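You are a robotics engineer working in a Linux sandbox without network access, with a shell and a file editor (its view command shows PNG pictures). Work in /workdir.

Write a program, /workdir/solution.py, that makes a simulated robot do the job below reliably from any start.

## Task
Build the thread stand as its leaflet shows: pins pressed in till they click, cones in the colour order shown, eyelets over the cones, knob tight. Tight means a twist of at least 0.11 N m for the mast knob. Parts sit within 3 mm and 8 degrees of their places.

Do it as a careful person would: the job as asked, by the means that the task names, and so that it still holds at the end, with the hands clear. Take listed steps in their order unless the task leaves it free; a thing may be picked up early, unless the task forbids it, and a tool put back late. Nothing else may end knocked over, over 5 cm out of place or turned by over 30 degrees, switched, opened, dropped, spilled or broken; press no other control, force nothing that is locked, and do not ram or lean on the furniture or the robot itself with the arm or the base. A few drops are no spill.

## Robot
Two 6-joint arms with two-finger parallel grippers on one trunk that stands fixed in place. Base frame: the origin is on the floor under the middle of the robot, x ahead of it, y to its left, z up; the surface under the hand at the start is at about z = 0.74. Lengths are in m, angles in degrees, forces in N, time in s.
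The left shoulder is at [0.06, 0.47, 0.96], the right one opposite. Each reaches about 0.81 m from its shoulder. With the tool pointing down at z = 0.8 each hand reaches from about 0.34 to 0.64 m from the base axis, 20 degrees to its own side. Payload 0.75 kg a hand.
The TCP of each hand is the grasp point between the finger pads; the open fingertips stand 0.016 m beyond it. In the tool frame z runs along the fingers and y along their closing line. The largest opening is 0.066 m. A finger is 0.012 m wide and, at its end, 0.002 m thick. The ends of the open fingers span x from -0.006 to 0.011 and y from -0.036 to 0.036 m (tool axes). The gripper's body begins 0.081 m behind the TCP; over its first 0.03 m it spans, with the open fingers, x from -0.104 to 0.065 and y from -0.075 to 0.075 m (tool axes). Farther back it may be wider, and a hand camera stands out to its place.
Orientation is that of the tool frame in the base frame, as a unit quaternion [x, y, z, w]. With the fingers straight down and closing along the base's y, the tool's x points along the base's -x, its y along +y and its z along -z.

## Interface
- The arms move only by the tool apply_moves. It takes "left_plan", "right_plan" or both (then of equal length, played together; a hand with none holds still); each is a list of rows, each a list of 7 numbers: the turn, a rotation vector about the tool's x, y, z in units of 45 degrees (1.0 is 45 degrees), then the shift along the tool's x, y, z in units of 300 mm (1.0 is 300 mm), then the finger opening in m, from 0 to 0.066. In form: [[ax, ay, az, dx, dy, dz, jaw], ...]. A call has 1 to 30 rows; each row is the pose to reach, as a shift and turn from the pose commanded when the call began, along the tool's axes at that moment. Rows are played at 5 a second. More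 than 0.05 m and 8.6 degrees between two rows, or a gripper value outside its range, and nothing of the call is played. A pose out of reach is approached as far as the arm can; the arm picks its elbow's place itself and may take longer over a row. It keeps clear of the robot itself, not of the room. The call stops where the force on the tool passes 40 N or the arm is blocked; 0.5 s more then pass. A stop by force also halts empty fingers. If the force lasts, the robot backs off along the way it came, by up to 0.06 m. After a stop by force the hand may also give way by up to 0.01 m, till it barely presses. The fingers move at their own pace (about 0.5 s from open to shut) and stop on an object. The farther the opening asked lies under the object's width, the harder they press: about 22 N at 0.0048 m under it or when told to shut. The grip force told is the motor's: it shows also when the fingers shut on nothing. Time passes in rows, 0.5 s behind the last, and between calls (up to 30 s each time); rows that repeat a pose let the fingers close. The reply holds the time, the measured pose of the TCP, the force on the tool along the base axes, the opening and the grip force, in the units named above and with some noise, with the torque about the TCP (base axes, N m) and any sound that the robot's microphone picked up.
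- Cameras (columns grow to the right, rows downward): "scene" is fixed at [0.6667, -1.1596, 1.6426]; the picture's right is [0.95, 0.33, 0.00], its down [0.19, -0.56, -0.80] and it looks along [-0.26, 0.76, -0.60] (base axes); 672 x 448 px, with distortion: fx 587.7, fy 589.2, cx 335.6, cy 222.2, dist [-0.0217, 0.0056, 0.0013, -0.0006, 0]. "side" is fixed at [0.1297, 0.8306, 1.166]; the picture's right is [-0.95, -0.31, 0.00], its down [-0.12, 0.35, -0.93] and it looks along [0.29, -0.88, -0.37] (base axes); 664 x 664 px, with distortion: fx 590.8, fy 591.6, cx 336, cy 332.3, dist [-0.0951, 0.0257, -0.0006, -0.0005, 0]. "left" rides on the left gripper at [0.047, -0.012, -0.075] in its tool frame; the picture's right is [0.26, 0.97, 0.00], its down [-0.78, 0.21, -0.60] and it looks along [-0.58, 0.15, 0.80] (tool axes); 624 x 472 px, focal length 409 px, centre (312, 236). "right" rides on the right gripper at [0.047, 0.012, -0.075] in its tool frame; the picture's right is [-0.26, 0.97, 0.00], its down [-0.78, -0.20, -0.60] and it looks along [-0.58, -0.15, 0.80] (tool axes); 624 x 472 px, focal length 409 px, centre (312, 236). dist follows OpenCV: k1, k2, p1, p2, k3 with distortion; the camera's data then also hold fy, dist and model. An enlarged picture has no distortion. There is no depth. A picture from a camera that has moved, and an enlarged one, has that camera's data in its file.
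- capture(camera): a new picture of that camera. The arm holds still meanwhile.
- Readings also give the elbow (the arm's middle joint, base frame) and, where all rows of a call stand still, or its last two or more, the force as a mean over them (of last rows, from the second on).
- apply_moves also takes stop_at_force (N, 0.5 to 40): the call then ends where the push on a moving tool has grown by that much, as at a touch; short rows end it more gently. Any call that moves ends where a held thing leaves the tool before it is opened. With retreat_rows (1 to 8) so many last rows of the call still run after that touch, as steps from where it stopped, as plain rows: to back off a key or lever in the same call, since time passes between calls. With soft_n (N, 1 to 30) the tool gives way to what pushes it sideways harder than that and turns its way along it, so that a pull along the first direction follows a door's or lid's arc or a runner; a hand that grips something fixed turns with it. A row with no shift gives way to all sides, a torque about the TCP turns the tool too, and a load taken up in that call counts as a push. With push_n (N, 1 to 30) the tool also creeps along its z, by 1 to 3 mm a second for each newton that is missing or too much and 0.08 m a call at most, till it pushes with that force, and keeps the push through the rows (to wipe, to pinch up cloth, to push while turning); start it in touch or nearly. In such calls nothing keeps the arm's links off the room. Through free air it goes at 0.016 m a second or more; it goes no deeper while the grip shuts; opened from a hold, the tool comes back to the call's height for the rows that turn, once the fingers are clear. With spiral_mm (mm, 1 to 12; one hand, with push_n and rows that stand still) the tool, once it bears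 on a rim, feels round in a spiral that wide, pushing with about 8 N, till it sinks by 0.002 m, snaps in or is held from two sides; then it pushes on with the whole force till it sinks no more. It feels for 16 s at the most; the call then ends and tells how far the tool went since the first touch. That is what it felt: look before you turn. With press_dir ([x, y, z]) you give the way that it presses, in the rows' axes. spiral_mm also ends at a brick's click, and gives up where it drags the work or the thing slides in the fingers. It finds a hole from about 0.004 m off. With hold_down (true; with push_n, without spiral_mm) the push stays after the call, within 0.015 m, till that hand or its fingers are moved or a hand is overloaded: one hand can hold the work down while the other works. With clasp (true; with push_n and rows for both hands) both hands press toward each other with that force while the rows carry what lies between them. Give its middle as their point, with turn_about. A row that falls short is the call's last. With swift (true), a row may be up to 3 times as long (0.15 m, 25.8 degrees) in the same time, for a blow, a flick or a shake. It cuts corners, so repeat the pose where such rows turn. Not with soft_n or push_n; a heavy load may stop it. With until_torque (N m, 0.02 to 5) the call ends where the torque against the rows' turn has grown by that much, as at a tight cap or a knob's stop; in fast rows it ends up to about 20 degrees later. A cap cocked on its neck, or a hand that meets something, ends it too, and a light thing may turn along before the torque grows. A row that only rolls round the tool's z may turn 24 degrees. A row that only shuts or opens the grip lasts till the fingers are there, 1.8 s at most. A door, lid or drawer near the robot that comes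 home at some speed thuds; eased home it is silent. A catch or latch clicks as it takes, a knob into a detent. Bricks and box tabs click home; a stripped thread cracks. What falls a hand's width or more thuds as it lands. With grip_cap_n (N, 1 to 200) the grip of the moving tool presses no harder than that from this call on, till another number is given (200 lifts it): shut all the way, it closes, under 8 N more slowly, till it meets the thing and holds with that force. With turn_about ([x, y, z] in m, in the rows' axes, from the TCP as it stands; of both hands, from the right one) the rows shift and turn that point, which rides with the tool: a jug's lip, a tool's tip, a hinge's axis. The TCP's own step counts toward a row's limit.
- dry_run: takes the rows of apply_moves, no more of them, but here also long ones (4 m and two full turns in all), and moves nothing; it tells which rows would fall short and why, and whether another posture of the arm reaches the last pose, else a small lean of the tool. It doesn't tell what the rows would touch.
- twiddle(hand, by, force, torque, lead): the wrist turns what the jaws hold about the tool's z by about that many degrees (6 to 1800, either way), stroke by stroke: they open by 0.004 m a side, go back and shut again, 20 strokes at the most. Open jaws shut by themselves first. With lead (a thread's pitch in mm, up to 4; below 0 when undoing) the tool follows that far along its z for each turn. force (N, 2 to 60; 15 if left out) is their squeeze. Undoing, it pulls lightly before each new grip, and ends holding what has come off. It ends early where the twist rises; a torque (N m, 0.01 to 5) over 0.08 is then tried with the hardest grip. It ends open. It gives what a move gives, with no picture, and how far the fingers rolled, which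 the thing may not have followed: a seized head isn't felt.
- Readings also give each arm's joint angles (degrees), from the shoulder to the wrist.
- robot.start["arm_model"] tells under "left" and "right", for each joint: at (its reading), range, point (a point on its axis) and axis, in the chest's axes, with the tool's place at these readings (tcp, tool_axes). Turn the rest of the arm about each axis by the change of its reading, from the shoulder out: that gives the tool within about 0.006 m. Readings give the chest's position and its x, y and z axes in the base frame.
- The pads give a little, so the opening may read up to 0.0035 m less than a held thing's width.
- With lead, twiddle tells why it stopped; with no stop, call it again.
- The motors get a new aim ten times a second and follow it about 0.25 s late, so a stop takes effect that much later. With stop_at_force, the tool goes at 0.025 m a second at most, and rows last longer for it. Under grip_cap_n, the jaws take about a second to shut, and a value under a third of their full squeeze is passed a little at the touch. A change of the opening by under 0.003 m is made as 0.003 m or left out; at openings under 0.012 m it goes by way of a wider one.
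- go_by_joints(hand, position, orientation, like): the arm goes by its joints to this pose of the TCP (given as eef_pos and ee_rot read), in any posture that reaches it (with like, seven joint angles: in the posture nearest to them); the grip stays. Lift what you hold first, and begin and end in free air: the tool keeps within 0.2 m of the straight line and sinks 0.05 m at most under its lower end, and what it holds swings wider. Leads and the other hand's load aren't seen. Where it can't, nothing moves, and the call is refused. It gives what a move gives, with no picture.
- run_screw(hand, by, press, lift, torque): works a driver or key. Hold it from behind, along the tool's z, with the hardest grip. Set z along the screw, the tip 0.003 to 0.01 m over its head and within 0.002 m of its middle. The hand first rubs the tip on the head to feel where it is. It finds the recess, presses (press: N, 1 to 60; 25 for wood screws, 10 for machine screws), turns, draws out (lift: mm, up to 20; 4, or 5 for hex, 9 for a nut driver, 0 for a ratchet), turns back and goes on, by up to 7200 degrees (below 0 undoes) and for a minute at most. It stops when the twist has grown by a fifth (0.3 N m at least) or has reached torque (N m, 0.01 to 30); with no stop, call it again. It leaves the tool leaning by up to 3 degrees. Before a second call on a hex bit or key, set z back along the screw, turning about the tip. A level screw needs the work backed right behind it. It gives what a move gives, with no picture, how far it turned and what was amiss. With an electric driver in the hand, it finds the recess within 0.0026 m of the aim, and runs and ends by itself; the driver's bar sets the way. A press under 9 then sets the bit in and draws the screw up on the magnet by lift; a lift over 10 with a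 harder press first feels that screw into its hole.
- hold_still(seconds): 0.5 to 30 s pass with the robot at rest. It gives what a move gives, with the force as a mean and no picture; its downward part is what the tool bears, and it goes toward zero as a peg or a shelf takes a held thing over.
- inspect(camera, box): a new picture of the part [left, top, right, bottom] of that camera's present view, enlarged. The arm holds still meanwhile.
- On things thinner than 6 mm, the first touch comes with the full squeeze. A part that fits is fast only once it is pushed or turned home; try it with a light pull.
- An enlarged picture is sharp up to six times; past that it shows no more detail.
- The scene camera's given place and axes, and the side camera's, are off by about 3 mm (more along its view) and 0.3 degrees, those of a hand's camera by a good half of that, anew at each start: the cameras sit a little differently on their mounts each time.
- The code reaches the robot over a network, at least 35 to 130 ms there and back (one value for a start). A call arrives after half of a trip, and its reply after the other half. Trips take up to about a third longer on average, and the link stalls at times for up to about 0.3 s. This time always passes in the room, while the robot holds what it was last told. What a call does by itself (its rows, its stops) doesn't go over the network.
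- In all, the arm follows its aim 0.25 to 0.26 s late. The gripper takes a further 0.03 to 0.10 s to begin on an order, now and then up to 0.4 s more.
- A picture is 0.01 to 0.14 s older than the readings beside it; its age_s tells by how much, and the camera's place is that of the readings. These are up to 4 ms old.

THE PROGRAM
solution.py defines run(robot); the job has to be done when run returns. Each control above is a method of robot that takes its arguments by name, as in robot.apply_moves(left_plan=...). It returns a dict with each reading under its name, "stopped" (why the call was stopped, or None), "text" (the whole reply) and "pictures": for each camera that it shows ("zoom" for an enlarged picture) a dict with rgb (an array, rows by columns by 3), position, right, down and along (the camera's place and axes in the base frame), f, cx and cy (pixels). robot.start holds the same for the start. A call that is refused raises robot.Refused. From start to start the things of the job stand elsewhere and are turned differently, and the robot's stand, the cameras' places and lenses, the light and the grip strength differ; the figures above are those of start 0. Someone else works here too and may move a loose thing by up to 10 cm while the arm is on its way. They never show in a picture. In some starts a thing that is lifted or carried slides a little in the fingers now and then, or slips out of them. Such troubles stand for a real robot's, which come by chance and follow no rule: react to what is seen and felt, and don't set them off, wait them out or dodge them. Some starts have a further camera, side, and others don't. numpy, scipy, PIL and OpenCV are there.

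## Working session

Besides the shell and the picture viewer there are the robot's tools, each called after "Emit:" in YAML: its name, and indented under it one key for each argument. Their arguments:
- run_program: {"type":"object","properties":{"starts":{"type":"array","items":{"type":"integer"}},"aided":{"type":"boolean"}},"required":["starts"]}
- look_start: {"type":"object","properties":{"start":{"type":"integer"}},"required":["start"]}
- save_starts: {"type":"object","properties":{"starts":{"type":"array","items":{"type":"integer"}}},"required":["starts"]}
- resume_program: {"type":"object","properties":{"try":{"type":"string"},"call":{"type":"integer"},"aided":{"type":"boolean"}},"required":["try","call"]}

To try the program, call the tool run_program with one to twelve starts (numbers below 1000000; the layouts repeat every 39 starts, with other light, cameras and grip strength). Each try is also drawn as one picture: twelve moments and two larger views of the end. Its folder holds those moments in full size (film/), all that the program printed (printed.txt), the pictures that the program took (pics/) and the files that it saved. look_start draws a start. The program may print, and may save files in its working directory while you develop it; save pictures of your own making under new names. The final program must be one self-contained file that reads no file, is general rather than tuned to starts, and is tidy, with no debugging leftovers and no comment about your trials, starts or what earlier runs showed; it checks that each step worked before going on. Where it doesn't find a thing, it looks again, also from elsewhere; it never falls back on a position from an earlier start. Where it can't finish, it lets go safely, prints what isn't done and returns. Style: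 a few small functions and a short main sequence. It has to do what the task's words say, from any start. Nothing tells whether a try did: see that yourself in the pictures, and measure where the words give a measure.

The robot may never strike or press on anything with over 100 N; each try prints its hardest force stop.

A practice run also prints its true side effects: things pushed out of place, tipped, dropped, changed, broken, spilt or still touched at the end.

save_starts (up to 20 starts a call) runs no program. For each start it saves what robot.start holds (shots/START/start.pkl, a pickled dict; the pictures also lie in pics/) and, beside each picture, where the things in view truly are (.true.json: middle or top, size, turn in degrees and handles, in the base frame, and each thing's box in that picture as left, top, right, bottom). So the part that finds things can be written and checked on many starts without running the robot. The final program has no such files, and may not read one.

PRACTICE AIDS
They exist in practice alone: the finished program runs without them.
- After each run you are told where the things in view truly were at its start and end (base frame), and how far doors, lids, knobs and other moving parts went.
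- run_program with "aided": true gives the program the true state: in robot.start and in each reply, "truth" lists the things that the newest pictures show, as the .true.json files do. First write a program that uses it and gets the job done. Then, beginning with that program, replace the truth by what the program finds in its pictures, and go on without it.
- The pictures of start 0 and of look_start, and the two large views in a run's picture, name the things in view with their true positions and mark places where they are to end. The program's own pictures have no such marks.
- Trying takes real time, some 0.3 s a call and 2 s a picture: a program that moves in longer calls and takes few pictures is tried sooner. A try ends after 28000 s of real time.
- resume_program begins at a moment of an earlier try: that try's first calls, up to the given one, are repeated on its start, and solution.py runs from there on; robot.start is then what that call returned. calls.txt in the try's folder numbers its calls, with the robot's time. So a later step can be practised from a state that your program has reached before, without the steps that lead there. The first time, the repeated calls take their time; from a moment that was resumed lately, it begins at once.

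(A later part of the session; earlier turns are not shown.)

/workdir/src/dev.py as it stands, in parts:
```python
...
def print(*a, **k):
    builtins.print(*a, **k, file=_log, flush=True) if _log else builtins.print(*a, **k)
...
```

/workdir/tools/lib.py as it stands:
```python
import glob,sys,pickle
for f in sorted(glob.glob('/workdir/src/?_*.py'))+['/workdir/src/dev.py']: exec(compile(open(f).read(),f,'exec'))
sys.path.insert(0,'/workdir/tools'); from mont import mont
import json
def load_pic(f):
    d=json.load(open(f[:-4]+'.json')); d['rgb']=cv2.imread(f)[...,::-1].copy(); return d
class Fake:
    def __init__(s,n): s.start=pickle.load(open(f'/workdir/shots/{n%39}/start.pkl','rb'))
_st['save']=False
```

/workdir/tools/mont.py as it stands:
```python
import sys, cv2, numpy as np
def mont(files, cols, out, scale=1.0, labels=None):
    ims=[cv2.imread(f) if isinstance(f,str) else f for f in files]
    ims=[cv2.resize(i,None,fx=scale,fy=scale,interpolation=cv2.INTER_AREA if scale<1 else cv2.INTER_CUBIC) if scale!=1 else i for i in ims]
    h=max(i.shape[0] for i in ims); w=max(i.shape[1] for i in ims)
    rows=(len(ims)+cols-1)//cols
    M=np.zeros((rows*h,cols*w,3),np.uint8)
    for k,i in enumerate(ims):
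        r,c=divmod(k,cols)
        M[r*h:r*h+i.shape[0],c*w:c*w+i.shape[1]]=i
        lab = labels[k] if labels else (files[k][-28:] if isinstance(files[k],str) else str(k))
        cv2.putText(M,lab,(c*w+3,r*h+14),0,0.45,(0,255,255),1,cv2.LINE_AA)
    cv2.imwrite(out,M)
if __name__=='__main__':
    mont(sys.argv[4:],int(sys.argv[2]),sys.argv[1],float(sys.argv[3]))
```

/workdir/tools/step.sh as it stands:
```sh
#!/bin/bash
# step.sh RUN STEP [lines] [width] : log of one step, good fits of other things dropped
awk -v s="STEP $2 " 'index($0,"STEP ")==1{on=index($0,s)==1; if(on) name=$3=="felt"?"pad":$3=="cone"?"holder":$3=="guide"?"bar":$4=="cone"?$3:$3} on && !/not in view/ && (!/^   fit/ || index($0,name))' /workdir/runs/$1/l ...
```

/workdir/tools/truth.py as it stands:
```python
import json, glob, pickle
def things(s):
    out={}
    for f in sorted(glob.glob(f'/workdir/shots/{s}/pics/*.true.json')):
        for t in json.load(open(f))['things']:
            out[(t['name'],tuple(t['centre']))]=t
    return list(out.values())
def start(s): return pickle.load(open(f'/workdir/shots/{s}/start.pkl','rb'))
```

View /workdir/view/a.jpg

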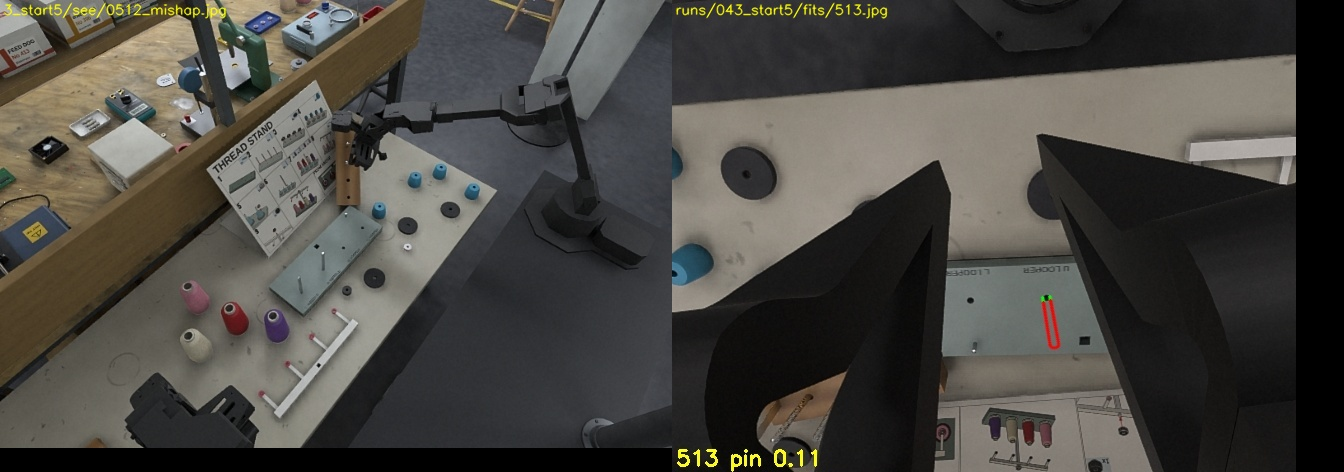

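```bash
cd /workdir; tools/step.sh 043_start8 3 400 200 | grep -v "^ fit" | head -64
```

```text
STEP 3 pin cpu 56 wall 464
PLAN pin at [569. -331. 744.] right cost 0.5 tilt 28 off 0 goal [0. -43. 4.]
 LOOK 127 pin
 locate pin [0.87 0.94] own [-0.3 1. -0. 0. -0.2 0.]
202.9 r settle p [571.4 -334. 815.7] err [2.2 -3.1 2.] [-0.2 -0.2 -0.5] F [0.1 -0.7 2.] gap 0.0238 0.0 
204.7 r settle p [570. -330.9 813.4] err [0.7 0.1 -0.3] [0.1 -0.2 0.4] F [1.7 0.4 2.2] gap 0.0238 0.1 
206.1 r lower -0.4 p [568.9 -330.6 800.8] err [-0.4 0.4 -0.4] [0. 0.3 0.4] F [-3.8 -2. 1.4] gap 0.0238 0.0 
207.0 r gripped p [569.4 -331.4 800.2] F [-4.38 -2.27 2.35] gap 0.0068 20.7 
 watch left merit 2.15 az 143 el 12 dist 0.24
 LOOK 136 pin
 locate pin [0.56 0.89 0.9 1.] own [0.4 0.8 1.1 -0.1 0.5 0.2]
 locate pin [0.57 0.92 0.95 1.] own [0.4 0.9 1.1 -0.2 0.5 0.1]
 locate pin [1. 0.9 0.89 0.58] own [0.5 0.9 1.2 -0.2 0.4 0.1]
 where pin [-2.7 0.1 31.6] lean [0.7 0.3] yaw 59.8 own [0.4 0.8 1.1 -0.1 0.5 0.2]
224.3 r settle p [490.2 -60.9 822.8] err [-0.8 0.8 -0.6] [0. -0. -0.1] F [0.8 1.2 1.5] gap 0.0068 20.9 
226.3 r settle p [490. -63.1 821.1] err [-1. -1.5 -2.4] [-0.2 0.2 0.2] F [2.2 1.4 1.1] gap 0.0068 20.8 
228.1 r settle p [491.8 -61.7 825.] err [0.8 -0. 1.6] [0. -0.3 0.2] F [1.3 0.5 2.3] gap 0.0068 20.9 
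229.8 r settle p [489.4 -62.9 822.1] err [-1.7 -1.2 -1.4] [-0.2 0.4 0.2] F [-2.3 -2.9 1.3] gap 0.0068 21.2 
231.0 r lower 0.2 p [490.2 -61.7 812.6] err [-0.9 -0. 0.2] [-0.1 0.2 0.2] F [-3.1 -3.4 2.5] gap 0.0068 20.8 
 LOOK 145 pin
 locate pin [0.89 0.79 0.78 0.81] own [1.8 0.2 5.6 -0. 0.5 -0.]
 where pin [0.1 0.2 6.2] lean [0. 0.2] yaw 60.3 own [1.8 0.2 5.6 -0. 0.5 -0.]
233.0 r press 8 p [490.2 -61.6 806.4] err [0.1 0.5 -0.2] [0. 0.1 0.1] F [1.5 2. 5.8] gap 0.0068 20.9 
233.7 r press 12 p [489.8 -62.4 805.8] err [-0.3 -0.3 -0.8] [-0.1 0.3 -0.2] F [3.8 3.6 2.9] gap 0.0068 21.2 
234.5 r press 16 p [489.4 -62.4 805.6] err [-0.7 -0.3 -1.1] [-0.1 0.1 -0.1] F [6.8 4.5 4.7] gap 0.0068 21.5 
235.2 r press 20 p [489.3 -62.7 805.6] err [-0.8 -0.6 -1.] [-0.1 0.1 0.2] F [2. 1.7 2.5] gap 0.0068 21.0 
236.0 r press 24 p [489.1 -62.5 804.] err [-1. -0.4 -2.7] [-0.2 0.6 0.2] F [-0.3 -2.4 11.6] gap 0.0068 21.1 
236.9 r press 28 p [489. -62.6 804.] err [-1.1 -0.5 -2.7] [-0.2 0.6 -0.2] F [8.2 6.6 9.] gap 0.0068 21.0 
237.9 r press 32 p [488.8 -62.7 803.9] err [-1.3 -0.6 -2.8] [-0.2 0.5 -0.] F [5.2 4.9 10.4] gap 0.0068 21.0 
238.8 r press 36 p [488.6 -62.7 803.9] err [-1.5 -0.6 -2.8] [-0.3 0.4 0.5] F [10.6 7.7 11.] gap 0.0068 21.5 
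239.8 r press 40 p [488.5 -62.7 803.7] err [-1.6 -0.6 -3.] [-0.2 0.5 0.3] F [10.6 7.6 13.2] gap 0.0068 21.0 
Trying again: the pin did not click.
240.8 r MISHAP pin p [487.7 -63.3 804.3] F [-1.5 -2.1 -11.5] gap 0.0068 20.8 
 believed [487. -63. 741.] text: time_s: 240.8 left_eef_pos: [0.403, 0.047, 0.7993] left_ee_rot: [0.28, 0.86, -0.159, 0.395] left_contact_force: [-1.2, -0.3, 2.0] left_moment: [0.02, -0.04, 0.02] left
 truth [('spool pin', [0.492, 0.114, 0.795], [0.008, 0.008, 0.103], 7.0)]
STATE mishap568 call 160
242.2 r STOPPED p [479.5 -70.2 815.4] F [3.1 2.4 2.4] gap 0.0068 21.0 stopped in row 4 (right hand): the force on the tool passed its limit at 40 N (the readings are from after the stop); the commande
PLAN pin at [477. -71. 815.] right cost 0.1 goal [0. -43. 4.]
 watch left merit 2.08 az 143 el 12 dist 0.25
 LOOK 164 pin
 locate pin [0.76 0.93 0. 0.93] own [-0.7 0.1 8. 0.3 -8.8 -0.6]
 locate pin [0.59 0.8 0. 0.74] own [0.1 0.1 9.7 -0.1 -8.1 -1.1]
 locate pin [0.96 0. 0.97 0.81] own [-0.9 0. 8. 0.2 -8.6 -0.6]
 where pin [7.6 13.3 45.8] lean [-5.8 -8.8] yaw 60.5 own [-0.9 0. 8. 0.2 -8.6 -0.6]
250.7 r settle p [492.5 -61.8 845.1] err [2.4 0.3 3.4] [0.5 -0.4 -0.1] F [1.4 0.8 1.1] gap 0.0068 20.9 {'stops so far': '1, the hardest at 40 N'}
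 LOOK 169 pin
 locate pin [0.84 0.96 1. 1.] own [-1.6 -0.3 8.1 -0. -8.1 -0.4]
 where pin [2.9 0.9 36.8] lean [0.2 -0.1] yaw 59.8 own [-1.6 -0.3 8.1 -0. -8.1 -0.4]
253.5 r settle p [488.1 -61.7 829.5] err [-0.9 0.9 0.] [0.3 -0.1 0.2] F [1.3 0.7 2.2] gap 0.0068 21.2 {'stops so far': '1, the hardest at 40 N'}
255.2 r settle p [490.7 -62.6 829.4] err [1.7 0. -0.1] [0.1 0. -0.2] F [0.8 0.8 1.7] gap 0.0068 21.3 {'stops so far': '1, the hardest at 40 N'}
257.0 r settle p [488.5 -62.4 829.4] err [-0.4 0.1 -0.1] [0.1 0.1 -0.] F [0.9 0.3 2.5] gap 0.0068 21.2 {'stops so far': '1, the hardest at 40 N'}
258.2 r lower 7.3 p [488.5 -61.9 825.8] err [-0.5 0.6 7.3] [0.2 -0.1 0.3] F [-6.6 -5.8 8.6] gap 0.0068 20.9 {'stops so far': '1, the hardest at 40 N'}
259.1 r lower 7.3 p [489.3 -61.4 825.8] err [0.3 1.2 7.3] [0.3 -0.2 -0.1] F [-3.6 -2.5 8.1] gap 0.0068 21.2 {'stops so far': '1, the hardest at 40 N'}
260.1 r lower 7.3 p [489.2 -61.2 825.8] err [0.3 1.4 7.3] [0.3 -0.3 0.] F [-5.2 -2.2 9.5] gap 0.0068 20.7 {'stops so far': '1, the hardest at 40 N'}
261.0 r lower 7.2 p [489.2 -60.9 825.7] err [0.3 1.7 7.2] [0.5 -0.2 0.] F [-2.5 -2.1 11.4] gap 0.0068 20.8 {'stops so far': '1, the hardest at 40 N'}
 LOOK 180 pin
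 locate pin [0.86 0.69 0.82 0.82] own [-1.9 -0.3 8.1 -0.3 -5.1 0.7]
 where pin [-1.5 0.7 17.6] lean [1.9 1.8] yaw 59.2 own [-1.9 -0.3 8.1 -0.3 -5.1 0.7]
 LOOK 185 pin
 locate pin [0.77 0.89 0.76 1.] own [-2. -0.3 8.1 -0.3 -4.5 1.]
 where pin [-0.6 1.4 26.9] lean [0.6 0.7] yaw 59.9 own [-2. -0.3 8.1 -0.3 -4.5 1.]
265.7 r settle p [489.2 -64.1 829.5] err [1.2 -0.2 0.5] [0.1 -0.1 -0.2] F [1.6 1.3 2.1] gap 0.0068 21.4 {'stops so far': '1, the hardest at 40 N'}
267.5 r settle p [487.1 -64. 829.5] err [-0.9 -0.1 0.5] [-0.2 0. 0.] F [1.5 0.8 1.7] gap 0.0068 20.6 {'stops so far': '1, the hardest at 40 N'}
269.3 r settle p [486.5 -65.6 828.2] err [-1.5 -1.8 -0.8] [-0. 0.4 0.1] F [-1.1 -0.5 0.8] gap 0.0068 20.6 {'stops so far': '1, the hardest at 40 N'}
```

```bash
cd /workdir; awk '/LOOK 145/{p=1} p{print} /where/{if(p)exit}' runs/043_start8/log.txt | sed -E 's/ +/ /g' | cut -c1-170; grep -h "press" runs/043_start*/log.txt | grep heard | sed -E 's/ +/ /g; s/ M \[[^]]*\]//; s/p \[[^]]*\] //' | cut -c1-150 | head -50
```

```text
 LOOK 145 pin
 fit 557 l base share 0.78 n 143 w 0.3 d [-0.1 0. 0. ] [-0. -0. -0.] sd [0.32 0.24 0.1 0.03 0.04 0.04] 
 fit 558 r base share 0.73 n 76 w 0.8 d [-0. -0.1 -0.3] [-0. 0. 0.] sd [0.06 0.15 0.11 0.04 0.05 0.03] 
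 fit 559 l base share 0.58 n 98 w 1.2 d [ 0.2 0.1 -0.1] [ 0. -0. 0.] sd [0.31 0.24 0.09 0.03 0.03 0.04] 
 fit base not in view
 fit 560 l pin share 0.79 n 29 w 2.0 d [ 1.1 -0.2 -4. ] [ 0.1 -0.6 0. ] sd [0.18 0.86 1.13 0.7 0.31 1.23] 
 fit 561 r pin share 0.78 n 35 w 2.1 d [-0.1 -0.9 -0. ] [-0.4 0.1 0.1] sd [0.31 0.08 1.17 0.09 0.29 1.23] 
 fit 562 l pin share 0.84 n 18 w 1.3 d [ 0.1 0.1 -0.5] [ 0.1 0.2 -0. ] sd [0.12 0.62 1.08 0.09 0.21 1.23] 
 fit 563 r pin share 0.82 n 25 w 0.3 d [ 0.1 -0. -0.1] [0. 0. 0.] sd [0.26 0.06 1.1 0.08 0.22 1.23] 
 fit 564 l pin share 0.89 n 28 w 0.3 d [-0.2 -0. -0. ] [0. 0.3 0. ] sd [0.16 0.66 1.23 0.23 0.23 1.24] 
 fit 565 r pin share 0.79 n 35 w 0.4 d [ 0. -0.1 -0. ] [ 0. -0. 0.] sd [0.3 0.08 1.26 0.08 0.23 1.24] 
 fit 566 l pin share 0.78 n 18 w 0.9 d [ 0.1 0.1 -0.1] [ 0. 0. -0.] sd [0.11 0.62 1.23 0.09 0.18 1.24] 
 fit 567 r pin share 0.81 n 25 w 0.2 d [ 0. 0. -0.] [0. 0. 0.] sd [0.26 0.06 1.25 0.07 0.18 1.24] 
 locate pin [0.89 0.79 0.78 0.81] own [ 1.8 0.2 5.6 -0. 0.5 -0. ]
 where pin [0.1 0.2 6.2] lean [0. 0.2] yaw 60.3 sd [0.17 0.17 1.22] own [ 1.8 0.2 5.6 -0. 0.5 -0. ]
176.7 l press 12 err [0.9 1.9 0.8] [ 0.1 0.1 -0. ] F [-6.9 6.1 12.4] gap 0.0067 32.6 {'heard': 'snap'}
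206.1 l press 16 err [ 0.6 0.3 -0.2] [ 0.1 -0.1 0.2] F [ 1.4 -1.4 13. ] gap 0.0066 33.4 {'heard': 'snap'}
260.6 r press 16 err [ 0. -0.2 -1. ] [-0.2 0.3 0.1] F [-1.7 -4. 11.8] gap 0.0066 32.9 {'heard': 'snap'}
309.6 r press 12 err [0.3 0. 0.1] [-0. -0. 0.] F [-2.6 -4.1 10.5] gap 0.0066 32.7 {'heard': 'snap'}
357.1 r press 16 err [ 0.2 0.7 -0.2] [-0.2 -0.1 0.2] F [-2.8 -2.3 10.8] gap 0.0066 33.0 {'heard': 'snap'}
195.5 r press 12 err [1. 0.6 1.7] [-0.1 -0.3 -0.1] F [ 0.1 2. 10.5] gap 0.0066 33.0 {'heard': 'snap'}
245.7 r press 16 err [0.5 0.3 2. ] [-0. -0.2 0.2] F [6.2 6. 5.1] gap 0.0066 32.7 {'heard': 'snap'}
302.3 r press 12 err [-0. -0.4 0.2] [0. 0.1 0. ] F [-2.1 -1.6 10.3] gap 0.0066 32.9 {'heard': 'snap'}
361.1 r press 12 err [-0.6 0.9 -0. ] [ 0.2 -0.1 0.1] F [0.7 1.7 9.4] gap 0.0066 33.6 {'heard': 'snap'}
162.4 r press 12 err [1. 0.2 0.6] [ 0.3 -0.1 0.3] F [-1.3 -3.5 10.9] gap 0.0068 25.5 {'heard': 'snap'}
216.1 r press 16 err [0.7 0.2 0.5] [-0. 0.1 -0.1] F [-2.3 -3.5 9.6] gap 0.0068 25.1 {'heard': 'snap'}
271.0 r press 16 err [-0.1 -0.6 -0.8] [-0.1 -0.1 0.3] F [3.5 1.5 8.4] gap 0.0068 25.4 {'heard': 'snap'}
318.4 r press 12 err [1.1 0.2 1.1] [-0.1 -0.2 0.1] F [-0.4 -0.2 8.8] gap 0.0068 24.6 {'heard': 'snap'}
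195.0 l press 12 err [ 0.5 -0.2 0.1] [-0.3 0.1 0.2] F [-5.7 2.4 10.6] gap 0.0067 25.9 {'heard': 'snap'}
248.3 r press 12 err [-0.2 0.4 0.6] [0.2 0.1 0.2] F [ 0. -1.3 10. ] gap 0.0067 25.7 {'heard': 'snap'}
311.7 r press 20 err [-0.7 -0.8 -3.7] [-0.1 0.6 -0.1] F [ 3.7 2.8 13.3] gap 0.0067 26.3 {'heard': 'snap'}
361.9 r press 16 err [ 0.1 -0.5 -1.2] [ 0. -0. -0.3] F [ 2.6 2.9 11.6] gap 0.0067 26.0 {'heard': 'snap'}
197.7 l press 12 err [ 0.5 -0.9 1.1] [-0.2 -0. 0.1] F [ 2.2 -2.6 10.8] gap 0.0068 23.3 {'heard': 'snap'}
246.6 r press 16 err [-1.9 -1.7 1.1] [-0.2 0. 0.8] F [2.1 0.7 9.3] gap 0.0067 23.0 {'heard': 'snap'}
297.6 r press 16 err [-0.3 -0.4 -0.9] [-0.1 0. -0.1] F [ 2.5 1.6 12.7] gap 0.0066 22.6 {'heard': 'snap'}
348.7 r press 16 err [-0.3 -0.2 -0.8] [-0.2 0.1 0.2] F [ 4.6 2.3 12.8] gap 0.0068 22.8 {'heard': 'snap'}
122.8 r press 24 err [-0.2 -0.3 -2.8] [-0.3 0. 0.2] F [-2.7 -3.6 19.2] gap 0.0066 33.0 {'heard': 'snap'}
171.8 r press 16 err [-0.2 0.5 -0.7] [ 0.1 -0.3 0.3] F [-1.8 -1.6 11.5] gap 0.0066 33.6 {'heard': 'snap'}
216.9 r press 12 err [1. 1.2 0.2] [ 0.2 -0.3 0.2] F [ 0.9 0.4 12.5] gap 0.0066 33.1 {'heard': 'snap'}
265.0 r press 12 err [-0. -0.2 0. ] [-0.1 -0.2 0.3] F [-3.1 -2.8 9.9] gap 0.0066 33.0 {'heard': 'snap'}
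354.9 l press 20 err [-0.2 1.9 -1.6] [ 0.2 -0.1 0.2] F [-2.4 1.4 15.5] gap 0.0068 29.1 {'heard': 'snap'}
673.8 l press 16 err [ 1. 0. -1.5] [ 0.3 -0.1 0.2] F [-5.5 6.6 13.8] gap 0.0065 28.9 {'heard': 'snap'}
728.6 r press 24 err [-0.2 -0.2 -1. ] [-0.4 -0.1 0.4] F [-2.2 -1.9 17.2] gap 0.0065 28.4 {'heard': 'snap'}
781.5 r press 12 err [1.3 0.4 1.7] [-0.2 0.1 0.2] F [-5.2 -5.1 10.9] gap 0.0065 28.8 {'heard': 'snap'}
117.8 r press 16 err [0.7 0.1 0.2] [0.2 0. 0. ] F [ 2.6 3.1 13.8] gap 0.0068 21.2 {'heard': 'snap'}
172.6 r press 20 err [-0.7 -0.2 -0.1] [-0.5 -0. 0.3] F [-1.8 0.1 16. ] gap 0.0068 20.9 {'heard': 'snap'}
128.1 r press 16 err [ 0.1 0.3 -0.8] [ 0.2 -0.1 -0. ] F [ 3. 4. 11.8] gap 0.0068 21.3 {'heard': 'snap'}
180.6 r press 16 err [ 0. 0.1 -0.6] [-0.2 0.1 -0. ] F [-1.9 -2.4 12.4] gap 0.0068 21.0 {'heard': 'snap'}
193.0 r press 20 err [-0.2 -0.6 -0.7] [-0.3 0. 0.4] F [ 5.6 8.4 10.7] gap 0.0066 33.0 {'heard': 'snap'}
250.6 r press 16 err [0.3 0.1 1.4] [-0. 0. 0.] F [7.5 7.1 6.2] gap 0.0066 33.0 {'heard': 'snap'}
315.6 r press 16 err [ 0.9 -0.3 -0.3] [ 0.1 -0.3 -0. ] F [ 2.8 2.3 13.4] gap 0.0066 33.3 {'heard': 'snap'}
368.7 r press 12 err [ 0.7 -0.3 -0.4] [0.1 0.2 0. ] F [-0.8 -0.9 11.2] gap 0.0065 32.9 {'heard': 'snap'}
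```

```bash
cd /workdir; for s in 11 20 38; do echo "=== $s"; grep -nE -B7 -A5 "slipped out" runs/043_start$s/log.txt | grep -v "   fit" | sed -E 's/ +/ /g; s/ M \[[^]]*\]//' | cut -c1-260 | grep -vE "believed|STATE|MISHAP"; done
```

```text
=== 11
814- locate felt pad [0.8 0.78] own [-2.5 1.8 -0.3 -0. 0.2 0.2]
815-490.3 r settle p [ 665.3 -273.3 770.7] err [ 0.4 -5.1 -1.3] [-0.1 0. -0.6] F [0.8 0.3 2.5] gap 0.0644 0.0 
816-492.0 r settle p [ 664.8 -267.9 770.8] err [-0.1 0.2 -1.2] [0.1 0.1 0.3] F [-0.3 -0.4 2.1] gap 0.0644 0.0 
817-493.2 r lower -0.1 p [ 664.7 -268.5 759.4] err [-0.2 -0.4 -0.1] [-0.1 0.3 0.1] F [-7.4 -2.4 1.5] gap 0.0644 0.0 
818-495.3 r gripped p [ 667.8 -266.6 761. ] F [-4.87 -2.02 1.91] gap 0.0494 4.0 
819-505.6 r STOPPED p [322.1 26.8 896.2] F [-2.2 -1. -0.8] gap 0.0264 0.0 stopped in row 18 (right hand): the held thing left the tool; the commanded pose is now the measured one {'stopped in row 18 (right hand)': 'the held thing left the tool; the commanded p
820:Trying again: the felt pad slipped out.
823- truth [('felt pad', [0.493, -0.008, 0.766], [0.058, 0.055, 0.008], -60.0), ('felt pad', [0.768, -0.333, 0.744], [0.058, 0.055, 0.008], 112.0), ('felt pad', [0.362, 0.007, 0.761], [0.058, 0.055, 0.008], -23.0), ('felt pad', [0.492, 0.078, 0.766], [0.058, 0
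825- adopt felt pad []
--
1428- locate cone holder [0.92 0.87] own [ 2.6 0.3 0. 0. -0.1 -0.5]
1429-896.6 r settle p [ 503.6 -189.3 778.6] err [ 0.2 -2.2 -1. ] [-0.1 -0.1 -0.2] F [0.5 0.6 1.6] gap 0.055 0.0 
1430-898.3 r settle p [ 503.5 -187.6 780.3] err [ 0. -0.5 0.8] [-0. 0.2 0. ] F [1. 0. 2.1] gap 0.055 0.1 
1431-899.5 r lower 1.0 p [ 503.6 -187.3 768.1] err [ 0.1 -0.3 1. ] [0. 0.2 0. ] F [0.2 0.1 2. ] gap 0.055 0.1 
1432-901.2 r gripped p [ 502.9 -187.8 766.1] F [ 0.79 -0.07 2.03] gap 0.0392 12.9 
1433-902.7 r STOPPED p [ 502.7 -187.5 813. ] F [ 0.5 0.1 -3.1] gap 0.0232 0.0 stopped in row 5 (right hand): the held thing left the tool; the commanded pose is now the measured one {'stopped in row 5 (right hand)': 'the held thing left the tool; the commanded
1434:Trying again: the cone holder slipped out.
1437- truth [('cone holder', [0.504, -0.197, 0.759], [0.042, 0.04, 0.037], 123.0), ('cone holder', [0.331, -0.402, 0.759], [0.042, 0.04, 0.037], 157.0), ('cone holder', [0.492, -0.009, 0.789], [0.042, 0.04, 0.037], -122.0), ('cone holder', [0.492, 0.077, 0.789
1439- adopt cone holder []
=== 20
1317- locate cone holder [0.91 0.86] own [ 4.2 -1.1 0.3 -0.1 -0.1 -1.4]
1318-669.3 r settle p [ 314.1 -457.2 780.3] err [ 1.6 -0.1 0.4] [-0. -0.2 0. ] F [-1.6 -0.6 1.7] gap 0.0552 0.0 
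1319-670.9 r settle p [ 311.7 -456.8 779.9] err [-0.8 0.3 0. ] [ 0.2 0. -0. ] F [-3.4 -0.2 2. ] gap 0.0552 0.0 
1320-672.3 r lower -0.0 p [ 311.9 -456.6 767.4] err [-0.5 0.5 -0. ] [ 0.1 0.1 -0. ] F [-2.7 -1.3 2.3] gap 0.0552 0.0 
1321-673.9 r gripped p [ 312.3 -456.1 766.7] F [-2.37 -1.34 2.44] gap 0.0396 14.4 
1322-676.1 r STOPPED p [ 308.6 -457.2 809.9] F [-1.4 -0.6 0.3] gap 0.0 16.0 stopped in row 5 (right hand): the held thing left the tool; the commanded pose is now the measured one {'stopped in row 5 (right hand)': 'the held thing left the tool; the commanded p
1323:Trying again: the cone holder slipped out.
1326- truth [('cone holder', [0.767, -0.268, 0.759], [0.042, 0.04, 0.037], 111.0), ('cone holder', [0.492, 0.028, 0.789], [0.042, 0.04, 0.037], -180.0), ('cone holder', [0.317, -0.457, 0.759], [0.042, 0.04, 0.037], -22.0), ('cone holder', [0.491, -0.058, 0.789
=== 38
2592- locate cone holder [0.96 0.87] own [ 5.1 0.6 0. 0. -0. 0.4]
2593-1174.9 r settle p [ 718.9 -288.4 781.2] err [-1.8 -0.2 1.4] [-0.1 0.1 -0.3] F [-7.3 -3.4 2.8] gap 0.0551 0.0 
2594-1176.5 r settle p [ 723. -288.7 779.1] err [ 2.3 -0.5 -0.7] [ 0.3 -0. 0. ] F [-4.9 -2.7 1.5] gap 0.0551 0.0 
2595-1178.1 r settle p [ 719.8 -287.4 781.7] err [-0.9 0.9 1.9] [ 0.2 -0.2 0.4] F [-5.5 -2.5 2.9] gap 0.0551 0.0 
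2596-1179.5 r lower 1.0 p [ 720.6 -288.1 768.3] err [-0.1 0.1 1. ] [0.1 0.1 0.1] F [-8.1 -3.1 1.7] gap 0.0551 0.1 
2597-1181.0 r gripped p [ 721.1 -287.6 768.9] F [-3.86 -1.32 1.95] gap 0.0394 14.0 
2598-1186.4 r STOPPED p [ 556.1 -124.7 849.8] F [ 0.2 0.5 -0.3] gap 0.0024 0.0 stopped in row 7 (right hand): the held thing left the tool; the commanded pose is now the measured one {'stopped in row 7 (right hand)': 'the held thing left the tool; the commande
2599:Trying again: the cone holder slipped out.
2602- truth [('cone holder', [0.605, -0.168, 0.793], [0.042, 0.04, 0.037], 4.0), ('cone holder', [0.727, -0.366, 0.759], [0.042, 0.04, 0.037], 116.0), ('cone holder', [0.534, 0.046, 0.789], [0.042, 0.04, 0.037], -167.0), ('cone holder', [0.537, 0.132, 0.789], 
2604- adopt cone holder []
--
2706- locate cone holder [0.98 0.94] own [ 5.8 -1.8 0.2 -0. -0.1 0.3]
2707-1374.7 r settle p [ 729. -374.7 777.6] err [-0.4 0.5 -2.5] [-0.1 -0. -0.2] F [-8.8 -2.1 2.6] gap 0.0547 0.0 
2708-1376.0 r lower -0.2 p [ 730.9 -374.1 767.4] err [ 1.5 1.2 -0.2] [ 0.1 0. -0.1] F [-9.4 -1.3 1.9] gap 0.0547 0.0 
2709-1377.4 r gripped p [ 732.5 -374.2 768.4] F [-5.66 -0.73 1.91] gap 0.0384 13.6 
2710-1382.3 r STOPPED p [ 735. -373.7 818.3] F [4.5 0. 0. ] gap 0.0 22.3 stopped in row 1 (right hand): the held thing left the tool; the commanded pose is now the measured one {'stopped in row 1 (right hand)': 'the held thing left the tool; the commanded pose
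2711:Trying again: the cone holder slipped out.
2714- truth [('cone holder', [0.605, -0.168, 0.793], [0.042, 0.04, 0.037], 4.0), ('cone holder', [0.783, -0.385, 0.759], [0.042, 0.04, 0.037], 100.0), ('cone holder', [0.534, 0.046, 0.789], [0.042, 0.04, 0.037], -167.0), ('cone holder', [0.537, 0.132, 0.789], 
```

```bash
cd /workdir; python - <<'E'
import re,glob
for d in sorted(glob.glob('runs/043_*'))+sorted(glob.glob('runs/037_*')):
    out=[];fresh=False
    for l in open(d+'/log.txt'):
        if ' gripped ' in l: fresh=True; t=l.split()[0]
        if 'slipped out' in l and l.startswith('Try'): out.append(f'{t}:SLIP-{l.split()[-3]}'); fresh=False
        if l.startswith('   where') and fresh:
            fresh=False; v=[float(x) for x in re.search(r'own \[([^]]*)\]',l).group(1).split()]
            m=(v[0]**2+v[2]**2)**.5
            if m>3.5 or abs(v[4])>4: out.append(f"{t}:{l.split('[')[0].split()[-1]}({v[0]:.0f},{v[2]:.0f},{v[4]:.0f}d)")
    print(d[5:],' '.join(out))
E
cat runs/043_start11/printed.txt | head
```

```text
043_start1 136.7:pin(0,1,-7d) 205.4:pin(-6,-6,6d)
043_start11 230.1:pin(4,6,0d) 437.3:pad(-6,3,-0d) 495.3:SLIP-pad 901.2:SLIP-holder 1355.6:cone(-4,2,-1d) 1571.0:cone(3,3,0d)
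043_start14 
043_start16 546.9:pad(-4,0,-0d) 799.5:holder(-4,-1,-0d) 1029.5:cone(-4,1,-0d)
043_start20 395.6:pad(-3,2,-0d) 561.5:holder(1,-4,-0d) 673.9:SLIP-holder 908.9:mast(3,-3,0d) 1216.9:cone(-1,6,-0d) 1521.9:knob(2,6,15d)
043_start23 166.8:pin(0,1,-8d) 761.0:holder(-4,-3,-1d) 959.9:mast(11,11,4d)
043_start28 224.4:pin(-1,-4,-2d)
043_start36 297.9:pad(-6,2,-1d) 346.6:pad(-5,2,-2d) 398.1:pad(-6,6,-1d) 717.5:holder(4,-2,0d) 1068.8:cone(-6,1,-1d)
043_start38 96.5:pin(4,1,1d) 153.3:pin(0,2,-10d) 381.3:pin(4,-1,-0d) 650.0:pin(-3,-1,-5d) 1181.0:SLIP-holder 1377.4:SLIP-holder 1693.8:mast(-3,8,2d)
043_start5 
043_start8 
043_start9 932.5:mast(4,-2,6d) 1086.5:cone(-5,3,0d) 1260.2:cone(-3,-2,-1d)
037_start0 
037_start19 194.6:pin(-1,4,-13d)
037_start2 347.2:SLIP-pad
037_start23 91.2:bobbin(-1,4,-2d) 168.4:pin(2,1,-8d) 430.5:pad(-4,4,-0d) 597.8:SLIP-pad
037_start28 127.0:pin(-4,-1,-0d) 290.3:pin(-3,-5,-3d) 500.4:SLIP-pad
037_start3 471.4:pad(-7,5,2d)
037_start34 349.2:pad(-1,4,-5d) 404.4:pad(-4,2,1d) 557.0:pad(-6,5,2d)
037_start7 280.6:pin(-4,-4,1d) 498.0:pad(5,1,-0d)
```

```bash
cd /workdir; for s in 23 28 38; do echo "=== $s"; grep -E "STEP.*mast" runs/043_start$s/log.txt; done; tools/step.sh 043_start23 15 400 170 | grep -v "^ fit" | head -48
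```

```text
=== 23
STEP 15 mast cpu 189 wall 1611
=== 28
STEP 15 mast cpu 189 wall 1679
Trying FAILED STEP the mast is lost
=== 38
STEP 14 mast cpu 307 wall 2541
STEP 15 mast cpu 189 wall 1611
PLAN mast at [544. -378. 744.] right cost 5.6 tilt 70 off 0 relay [-180. -310. 6.]
 LOOK 590 mast
 locate mast [0.68 0.85] own [-0.2 -0.2 0.1 0.1 0.1 -0.8]
957.7 r settle p [543.3 -391.2 875.3] err [-0.1 -1.3 -1.2] [-0. -0. -0.2] F [-4.5 0.8 1.5] gap 0.0272 0.1 
958.9 r lower 0.3 p [543.3 -390.1 864.3] err [-0.2 -0.1 0.3] [0.2 0. 0.1] F [-7. 0.9 2.2] gap 0.0272 0.1 
959.9 r gripped p [543.7 -390. 864.2] F [-4.14 0.6 1.79] gap 0.0113 25.9 
 LOOK 597 mast
 locate mast [0. 0.78] own [-1.5 -1.4 5.5 -2.2 1. -0.4]
 locate mast [0.79 0.89] own [11.1 -2.2 11.2 4.3 3.6 2.2]
 where mast [-15.7 -0.5 -13.7] lean [3.3 -0.4] yaw -4.6 own [11.1 -2.2 11.2 4.3 3.6 2.2]
969.4 r settle p [311.7 -92.4 781.2] err [0.9 -1.1 0.2] [-0.1 0. 0.1] F [1.2 0.5 1.9] gap 0.0112 26.3 
 LOOK 600 mast
 locate mast [0.85 0.86] own [9.6 -2.2 11. 4.3 4. 2.7]
 where mast [-16.1 -0.2 0.4] lean [0.6 -0.4] yaw -0.1 own [9.6 -2.2 11. 4.3 4. 2.7]
971.7 r settle p [310.4 -93.4 769.8] err [-0.5 -0.6 0.3] [0. -0.2 -0.] F [1.3 1.2 1.5] gap 0.0112 26.3 
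972.6 r lower -0.4 p [310.4 -92.4 766.1] err [-0.5 0.5 -0.4] [-0.1 -0. 0.1] F [-4. -6.5 1.7] gap 0.0112 25.9 
 LOOK 606 mast
 locate mast [0.87 0.86] own [0.2 12.1 -0.1 0. 0. 0.4]
 where mast [0.1 -0.2 12.1] lean [-0. 0.4] yaw 0.0 own [0.2 12.1 -0.1 0. 0. 0.4]
PLAN mast at [310. -212. 745.] left cost 1.7 tilt 62 off 0 goal [60. 0. 4.]
 LOOK 610 mast
 locate mast [0.85 0.] own [0.6 12. -0.2 -0. 0.2 0.4]
 locate mast [0.92 0.96] own [-0.6 17.5 -8.5 -0.5 2.5 0.3]
987.6 l settle p [311.8 -86.6 762.5] err [1.3 -2.3 3.8] [-0.8 -0.1 -0.] F [-3.1 3. 2.] gap 0.0284 0.0 
989.2 l settle p [310.9 -84.8 757.9] err [0.3 -0.5 -0.8] [0.2 -0.1 0.3] F [-3.4 3.8 2.7] gap 0.0284 0.1 
990.4 l lower 9.4 p [311.6 -85.9 755.5] err [1.1 -1.6 9.4] [-0.3 -0. 0.1] F [-7. 11.8 13.7] gap 0.0276 0.1 
991.6 l lower 9.3 p [311.6 -86. 755.4] err [1. -1.7 9.3] [-0.6 -0.1 0.1] F [-4.6 9.2 13.] gap 0.028 0.1 
992.8 l lower 9.2 p [312.2 -87.2 755.3] err [1.6 -2.9 9.2] [-0.7 -0.2 -0.2] F [-5.3 11.4 14.2] gap 0.0279 0.1 
994.0 l lower 9.1 p [312.2 -87.3 755.2] err [1.6 -3. 9.1] [-0.8 -0.3 -0.1] F [-0.2 1.7 15.5] gap 0.0279 0.0 
Trying again: the fingers do not get round the mast.
994.0 l MISHAP mast p [312.2 -87.3 755.2] F [-0.2 1.7 15.5] gap 0.0279 0.0 
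 believed [310. -206. 737.] text: time_s: 994.0 left_eef_pos: [0.3205, -0.0822, 0.7577] left_ee_rot: [0.692, -0.672, 0.162, 0.206] left_contact_force: [-0.2, 1.7, 15.5] l
 truth [('mast', [0.31, -0.1, 0.746], [0.012, 0.012, 0.224], 90.0)]
STATE mishap1507 call 619
 adopt mast [(-0.25, [60, 0]), (-0.25, [60, 0])]
 sightings [[0.866, 0.336, -0.341, 1.702], [0.852, 0.326, -0.285, 0.179], [0.847, 0.322, -0.317, -0.944], [0.809, 0.401, -0.104, -1.468], [0.783, 0.382, -0.124, 2.875], [
 adopt mast [(-0.77, [253, -325]), (-0.14, [264, -317]), (-1.0, [322, -317]), (-0.5, [401, -104]), (-0.6, [253, -318]), (-0.16, [264, -307])]
 adopt mast [(-1.0, [60, 0]), (-1.0, [60, 0])]
 sightings [[0.88, 0.318, -0.335, -2.22], [0.873, 0.318, -0.28, -2.113], [0.864, 0.365, -0.295, 2.94], [0.855, 0.389, -0.112, -0.191], [0.821, 0.366, -0.057, 0.614], [0.7
 adopt mast [(-1.0, [318, -335]), (-1.0, [318, -280]), (-1.25, [365, -295]), (-1.25, [389, -112]), (-1.0, [318, -335]), (-1.0, [318, -280])]
 adopt mast [(-1.0, [60, 0]), (-1.0, [60, 0])]
```

```bash
cd /workdir; awk '/LOOK 610/{p=1} p{print} /settle/{if(p)exit}' runs/043_start23/log.txt | sed -E 's/ +/ /g; s/sd \[[^]]*\]//' | cut -c1-150; for s in 28 38; do echo == $s; tools/step.sh 043_start$s $([ $s = 28 ] && echo 15 || echo 14) 400 150 | grep -E "PLAN|locate|where|Trying|truth|believed" | head -17; done
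```

```text
 LOOK 610 mast
 fit 1499 l mast share 0.82 n 296 w 1.5 d [ 0.7 -0.3 0.2] [ 0. -0. 0.1]  
 fit 1500 l mast share 0.35 n 150 w 2.5 d [ 0.4 -0.5 0.1] [-0.1 -0. 0. ]  FAIL
 fit 1501 l mast share 0.85 n 298 w 1.3 d [0.5 0. 0.1] [-0. -0. 0.1]  
 fit 1502 l mast share 0.33 n 152 w 2.4 d [ 0.3 -0.4 0.1] [-0. -0. 0.]  FAIL
 locate mast [0.85 0. ] own [ 0.6 12. -0.2 -0. 0.2 0.4]
 fit 1503 l mast share 0.31 n 163 w 2.7 d [ 5.5 13.8 2.3] [0.7 3.3 1.8]  FAIL
 fit 1504 l mast share 0.73 n 159 w 2.0 d [ 7.8 0.3 -1.2] [-0.1 0.7 2.4]  
 fit 1505 l mast share 0.92 n 159 w 1.9 d [1.1 0. 7. ] [ 0.2 0. -0. ]  
 fit 1506 l mast share 0.96 n 104 w 3.3 d [-0.3 0.3 -0.5] [-0.1 -0.3 0.1]  
 locate mast [0.92 0.96] own [-0.6 17.5 -8.5 -0.5 2.5 0.3]
987.6 l settle p [311.8 -86.6 762.5] err [ 1.3 -2.3 3.8] [-0.8 -0.1 -0. ] F [-3.1 3. 2. ] M [0.09, 0.06, 0.01] gap 0.0284 0.0 
== 28
PLAN mast at [627. -385. 744.] right cost 55.0 tilt 62 off 0 relay [-100. -10. 6.]
 locate mast [0.82 0.72] own [0.2 -0.4 0.2 -0. -0.2 -0.7]
 locate mast [0.85 0.93] own [-0.4 -0.1 -1.1 2.1 4. 1.1]
 where mast [-22.7 -1.1 1.1] lean [3.9 0.3] yaw -2.2 own [-0.4 -0.1 -1.1 2.1 4. 1.1]
 locate mast [0.93 0.9] own [-0.6 -1.7 -0.3 0.2 -0. -0.3]
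 where mast [0.3 -0.6 1.7] lean [0.2 -0.3] yaw 0.0 own [-0.6 -1.7 -0.3 0.2 -0. -0.3]
PLAN mast at [439. 68. 745.] right cost 5.6 tilt 70 off 0 relay [-180. -270. 6.]
 locate mast [0.92 0.44] own [-0.6 -2.9 -0.5 0.3 0.2 -0.3]
 locate mast [0.95 0.6] own [-0.3 -3.5 -2.4 0.2 0.7 -0.4]
 locate mast [0.92 0.87] own [-0.1 -16. -6.8 3.5 0.8 -0.6]
Trying again: the fingers do not get round the mast.
 believed [440. 54. 739.] text: time_s: 974.5 left_eef_pos: [0.276, 0.4771, 1.0703] left_ee_rot: [-0.021, 0.99, 0.025, -0.134] left_contact_force: [0.
 truth [('mast', [0.441, -0.039, 0.746], [0.012, 0.012, 0.224], -90.0)]
Trying FAILED STEP the mast is lost
== 38
PLAN mast at [582. -331. 744.] right cost 6.3 tilt 70 off 0 relay [-180. -270. 6.]
 locate mast [0.8 0.8] own [0.2 0.5 0. -0. 0. -2.1]
 locate mast [0.78 0.96] own [-3.2 -0.7 8. 3.2 2.2 1.3]
 where mast [-8.2 -1.4 2.9] lean [1.9 -0.2] yaw -3.6 own [-3.2 -0.7 8. 3.2 2.2 1.3]
 locate mast [0.87 0.86] own [-1.7 -1.4 -0.2 -0.1 0. -0.2]
 where mast [0.2 1.7 -1.4] lean [0.1 -0.2] yaw 0.0 own [-1.7 -1.4 -0.2 -0.1 0. -0.2]
PLAN mast at [349. -182. 745.] left cost 2.0 tilt 62 off 0 goal [60. 0. 4.]
 locate mast [0.9 0.48] own [-2.3 -0.9 -0.5 -0.2 0.2 -0.3]
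 locate mast [0.54 0.64] own [-16.4 0.3 -4.2 -3.5 5.3 -0.6]
 locate mast [0.92 0.86] own [-3.8 6.7 -4.5 -3.3 1.8 -0.4]
Trying again: the fingers do not get round the mast.
 believed [347. -174. 741.] text: time_s: 1730.5 left_eef_pos: [0.3482, -0.0464, 0.7507] left_ee_rot: [-0.676, 0.692, -0.144, -0.21] left_contact_forc
 truth [('mast', [0.348, -0.066, 0.746], [0.012, 0.012, 0.224], 88.0)]
```

```bash
cd /workdir; R=runs/043_start23/fits; python tools/mont.py view/a.jpg 2 1 $R/1501.jpg $R/1502.jpg $R/1505.jpg $R/1506.jpg; cat tools/replay.py tools/off.py
```

```text
exec(open('/workdir/tools/off.py').read())
from scipy.optimize import least_squares
class Replay:
    def __init__(s,run,call): s.files=pic_files(run); s.n=call; s.start=Fake(int(run.split('start')[1])).start
    def pic(s,name): s.n+=1; return {'pictures':{name:load_pic(s.files[s.n])}}
    def capture(s,camera): return s.pic(camera)
    def inspect(s,camera,box): return s.pic('zoom')
def load_look(run,call):
    u=_U(open(f'/workdir/runs/{run}/looks/{call}','rb')); u.robot=Replay(run,call); return u.load()
_locate=locate
def replay(run,call):
    """runs a recorded look again; gives cell, thing, views"""
    global locate
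    got=[]
    def locate(thing,views): got.extend(views); return _locate(thing,views)
    c,arms,thing,point,half=load_look(run,call); ok=look(arms,thing,point,half); locate=_locate
    return c,thing,got,ok
def looks(run,name): return [int(l.split()[1]) for l in open(f'/workdir/runs/{run}/log.txt') if l.startswith('   LOOK') and name in l]
def residuals(view,thing,reach=None):
    pose=inv(view.camera())@thing.pose(); place,uv,normal,tint=view.edges(thing,pose)
    scale=norm(carry(pose,place),axis=1)/view.f/MM
    miss,sure=nearest_edges(view,uv,normal,tint,reach or int(max(4,1.5/scale.mean())))
    return place/MM,miss*scale,sure
def profile_fit(cases,knots,top,hole_r=0):
    """cases: (thing,views). Linear fit of radial changes at knots (mm), of the top's height and the hole's radius, with a free pose per case."""
    rows,rhs,ws=[],[],[]; n=len(knots)+2
    for i,(t,views) in enumerate(cases):
        for v in views:
            pose=inv(v.camera())@t.pose(); place,uv,normal,tint=v.edges(t,pose)
            if len(uv)<12: continue
            scale=norm(carry(pose,place),axis=1)/v.f/MM; miss,sure=nearest_edges(v,uv,normal,tint,int(max(3,1.3/scale.mean())))
            P=place/MM; rad=unit(place*[1,1,0]); inner=norm(P[:,:2],axis=1)<hole_r
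            rate=lambda d:((v.pixels(carry(pose,place+1e-5*d))-uv)*normal).sum(1)*100*scale
            A=np.zeros((len(P),n+6*len(cases)))
            for k in range(len(knots)): A[:,k]=rate(rad)*np.interp(P[:,2],knots,np.eye(len(knots))[k])*~inner
            A[:,n-2]=rate(Z+0*rad)*(P[:,2]>top-.1); A[:,n-1]=rate(rad)*inner
            for k in range(3): A[:,n+6*i+k]=rate(np.eye(3)[k]+0*rad); A[:,n+6*i+3+k]=rate(np.cross(np.eye(3)[k],P)*DEG)
            rows.append(A); rhs.append(miss*scale); ws.append(sure/np.hypot(.5*scale,.08))
    A,b,w=map(np.concatenate,(rows,rhs,ws)); x=np.zeros(A.shape[1])
    for s in (1,.6,.3,.2,.2):
        W=w/(1+((b-A@x)/s)**2); H=(A*W[:,None]).T@(A*W[:,None])+np.eye(len(x))*.3; x=np.linalg.solve(H,(A*W[:,None]).T@(b*W))
    print('dr',dict(zip(knots,x[:n-2].round(2))),'top',x[n-2].round(2),'hole',x[n-1].round(2),'sd',np.sqrt(np.diag(inv(H)))[:n].round(2),'rms',np.median(abs(b-A@x)).round(3))
    print('poses',x[n:].reshape(-1,6)[:,:3].round(1).tolist())
exec(open('/workdir/tools/lib.py').read())
from truth import things as true_things
def offline(run):
    n=int(run.split('start')[-1]); c=Cell(Fake(n)); side={a.side:a for a in c.arms}; c.views=[]
    for f in sorted(glob.glob(f'/workdir/runs/{run}/pics/*.png')):
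        h=f.split('_')[-1][:-4]
        if h in side and '/000_' not in f: c.views.append(View(side[h],load_pic(f)))
    for v in c.views: v.other_hand=(np.zeros((1,3)),np.zeros(1))
    c.more=c.views[18:]; c.views=c.views[:18]
    for a in c.arms: calibrate(a,[v for v in c.views if v.arm is a])
    [v.mask_fingers() for v in c.more]
    c.truth=true_things(n); return c
RUNS=[f'016_start{n}' for n in (0,1,3,5,11,12,20,22,23,37)]
zone=lambda p:(p[:,0]>.15)&(p[:,0]<.82)&(abs(p[:,1])<.66)
def paint_of(views,t):
    pts=probes(t.shape,np.eye(4),np.random.default_rng(0)); out=[]
    for v in views:
        uv=v.pixels(carry(inv(v.camera())@t.pose(),pts)); ok=v.sample(v.clear,uv)>0
        if ok[:24].sum()>12 and ok[24:45].sum()>12:
            f=v.tones(uv); out.append(np.median(f[:24][ok[:24]],0)-np.median(f[24:45][ok[24:45]],0))
    return np.array(out)
def restore(run):
    c=offline(run); o,c.belief.x,c.belief.cov=pickle.load(open(f'/tmp/{run}.c','rb'))
    for t,(p,k) in zip(c.things,o): t.origin,t.parent=p,(None if k is None else c.things[k])
    c.rest.shape=SURROUNDINGS; c.rest.suppose(c.base.pose(),0)
    return c
def overlay(v,things):
    im=v.rgb[...,::-1].copy()
    for t in things:
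        for p in v.edges(t,inv(v.camera())@t.pose())[1]: cv2.circle(im,(int(p[0]*16),int(p[1]*16)),10,(0,255,255),-1,cv2.LINE_AA,4)
    return im
def errors(c):
    A,B,N=[],[],[]
    for t in c.truth:
        if t['name'] in('mast','spool pin'): continue
        p=min(((k.point((-28.9,0,0)) if k is c.bar else k.point())[:2] for k in c.things if t['name'].split()[-1]==k.name.split()[-1]),key=lambda p:norm(p-t['centre'][:2])); A.append(p); B.append(t['centre'][:2]); N.append(t['name'].split()[-1][:3])
    A,B=np.array(A)@[1,1j],np.array(B)@[1,1j]; ok=abs(A-B)<.05; a,b=A-A[ok].mean(),B-B[ok].mean(); r=(b*a.conj())[ok].sum(); r/=abs(r)
    return ' '.join(f'{n}{e:.1f}' for n,e in zip(N,abs(a*r-b)/MM))+f' | turn {np.angle(r)/DEG:.2f}'
RUNS17=[f'017_start{n}' for n in (2,3,4,6,7,8,9,23)]
def store(c,run): pickle.dump(([(t.origin,t.parent and c.things.index(t.parent)) for t in c.things],c.belief.x,c.belief.cov),open(f'/tmp/{run}.c','wb'))
exec(open('/workdir/exp/common.py').read())
def state(path): return load_state(Fake(int(path.split('/')[0].split('start')[1])),path,take=False)
def pic_files(run):
    """call number -> picture file"""
    calls=[int(l.split()[0]) for l in open(f'/workdir/runs/{run}/calls.txt') if l.split()[-1] in('capture','inspect')]
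    files=sorted((f for f in glob.glob(f'/workdir/runs/{run}/pics/*.png') if '/000_' not in f),key=lambda f:int(f.split('/')[-1].split('_')[0]))
    return dict(zip(calls[-len(files):],files))
```

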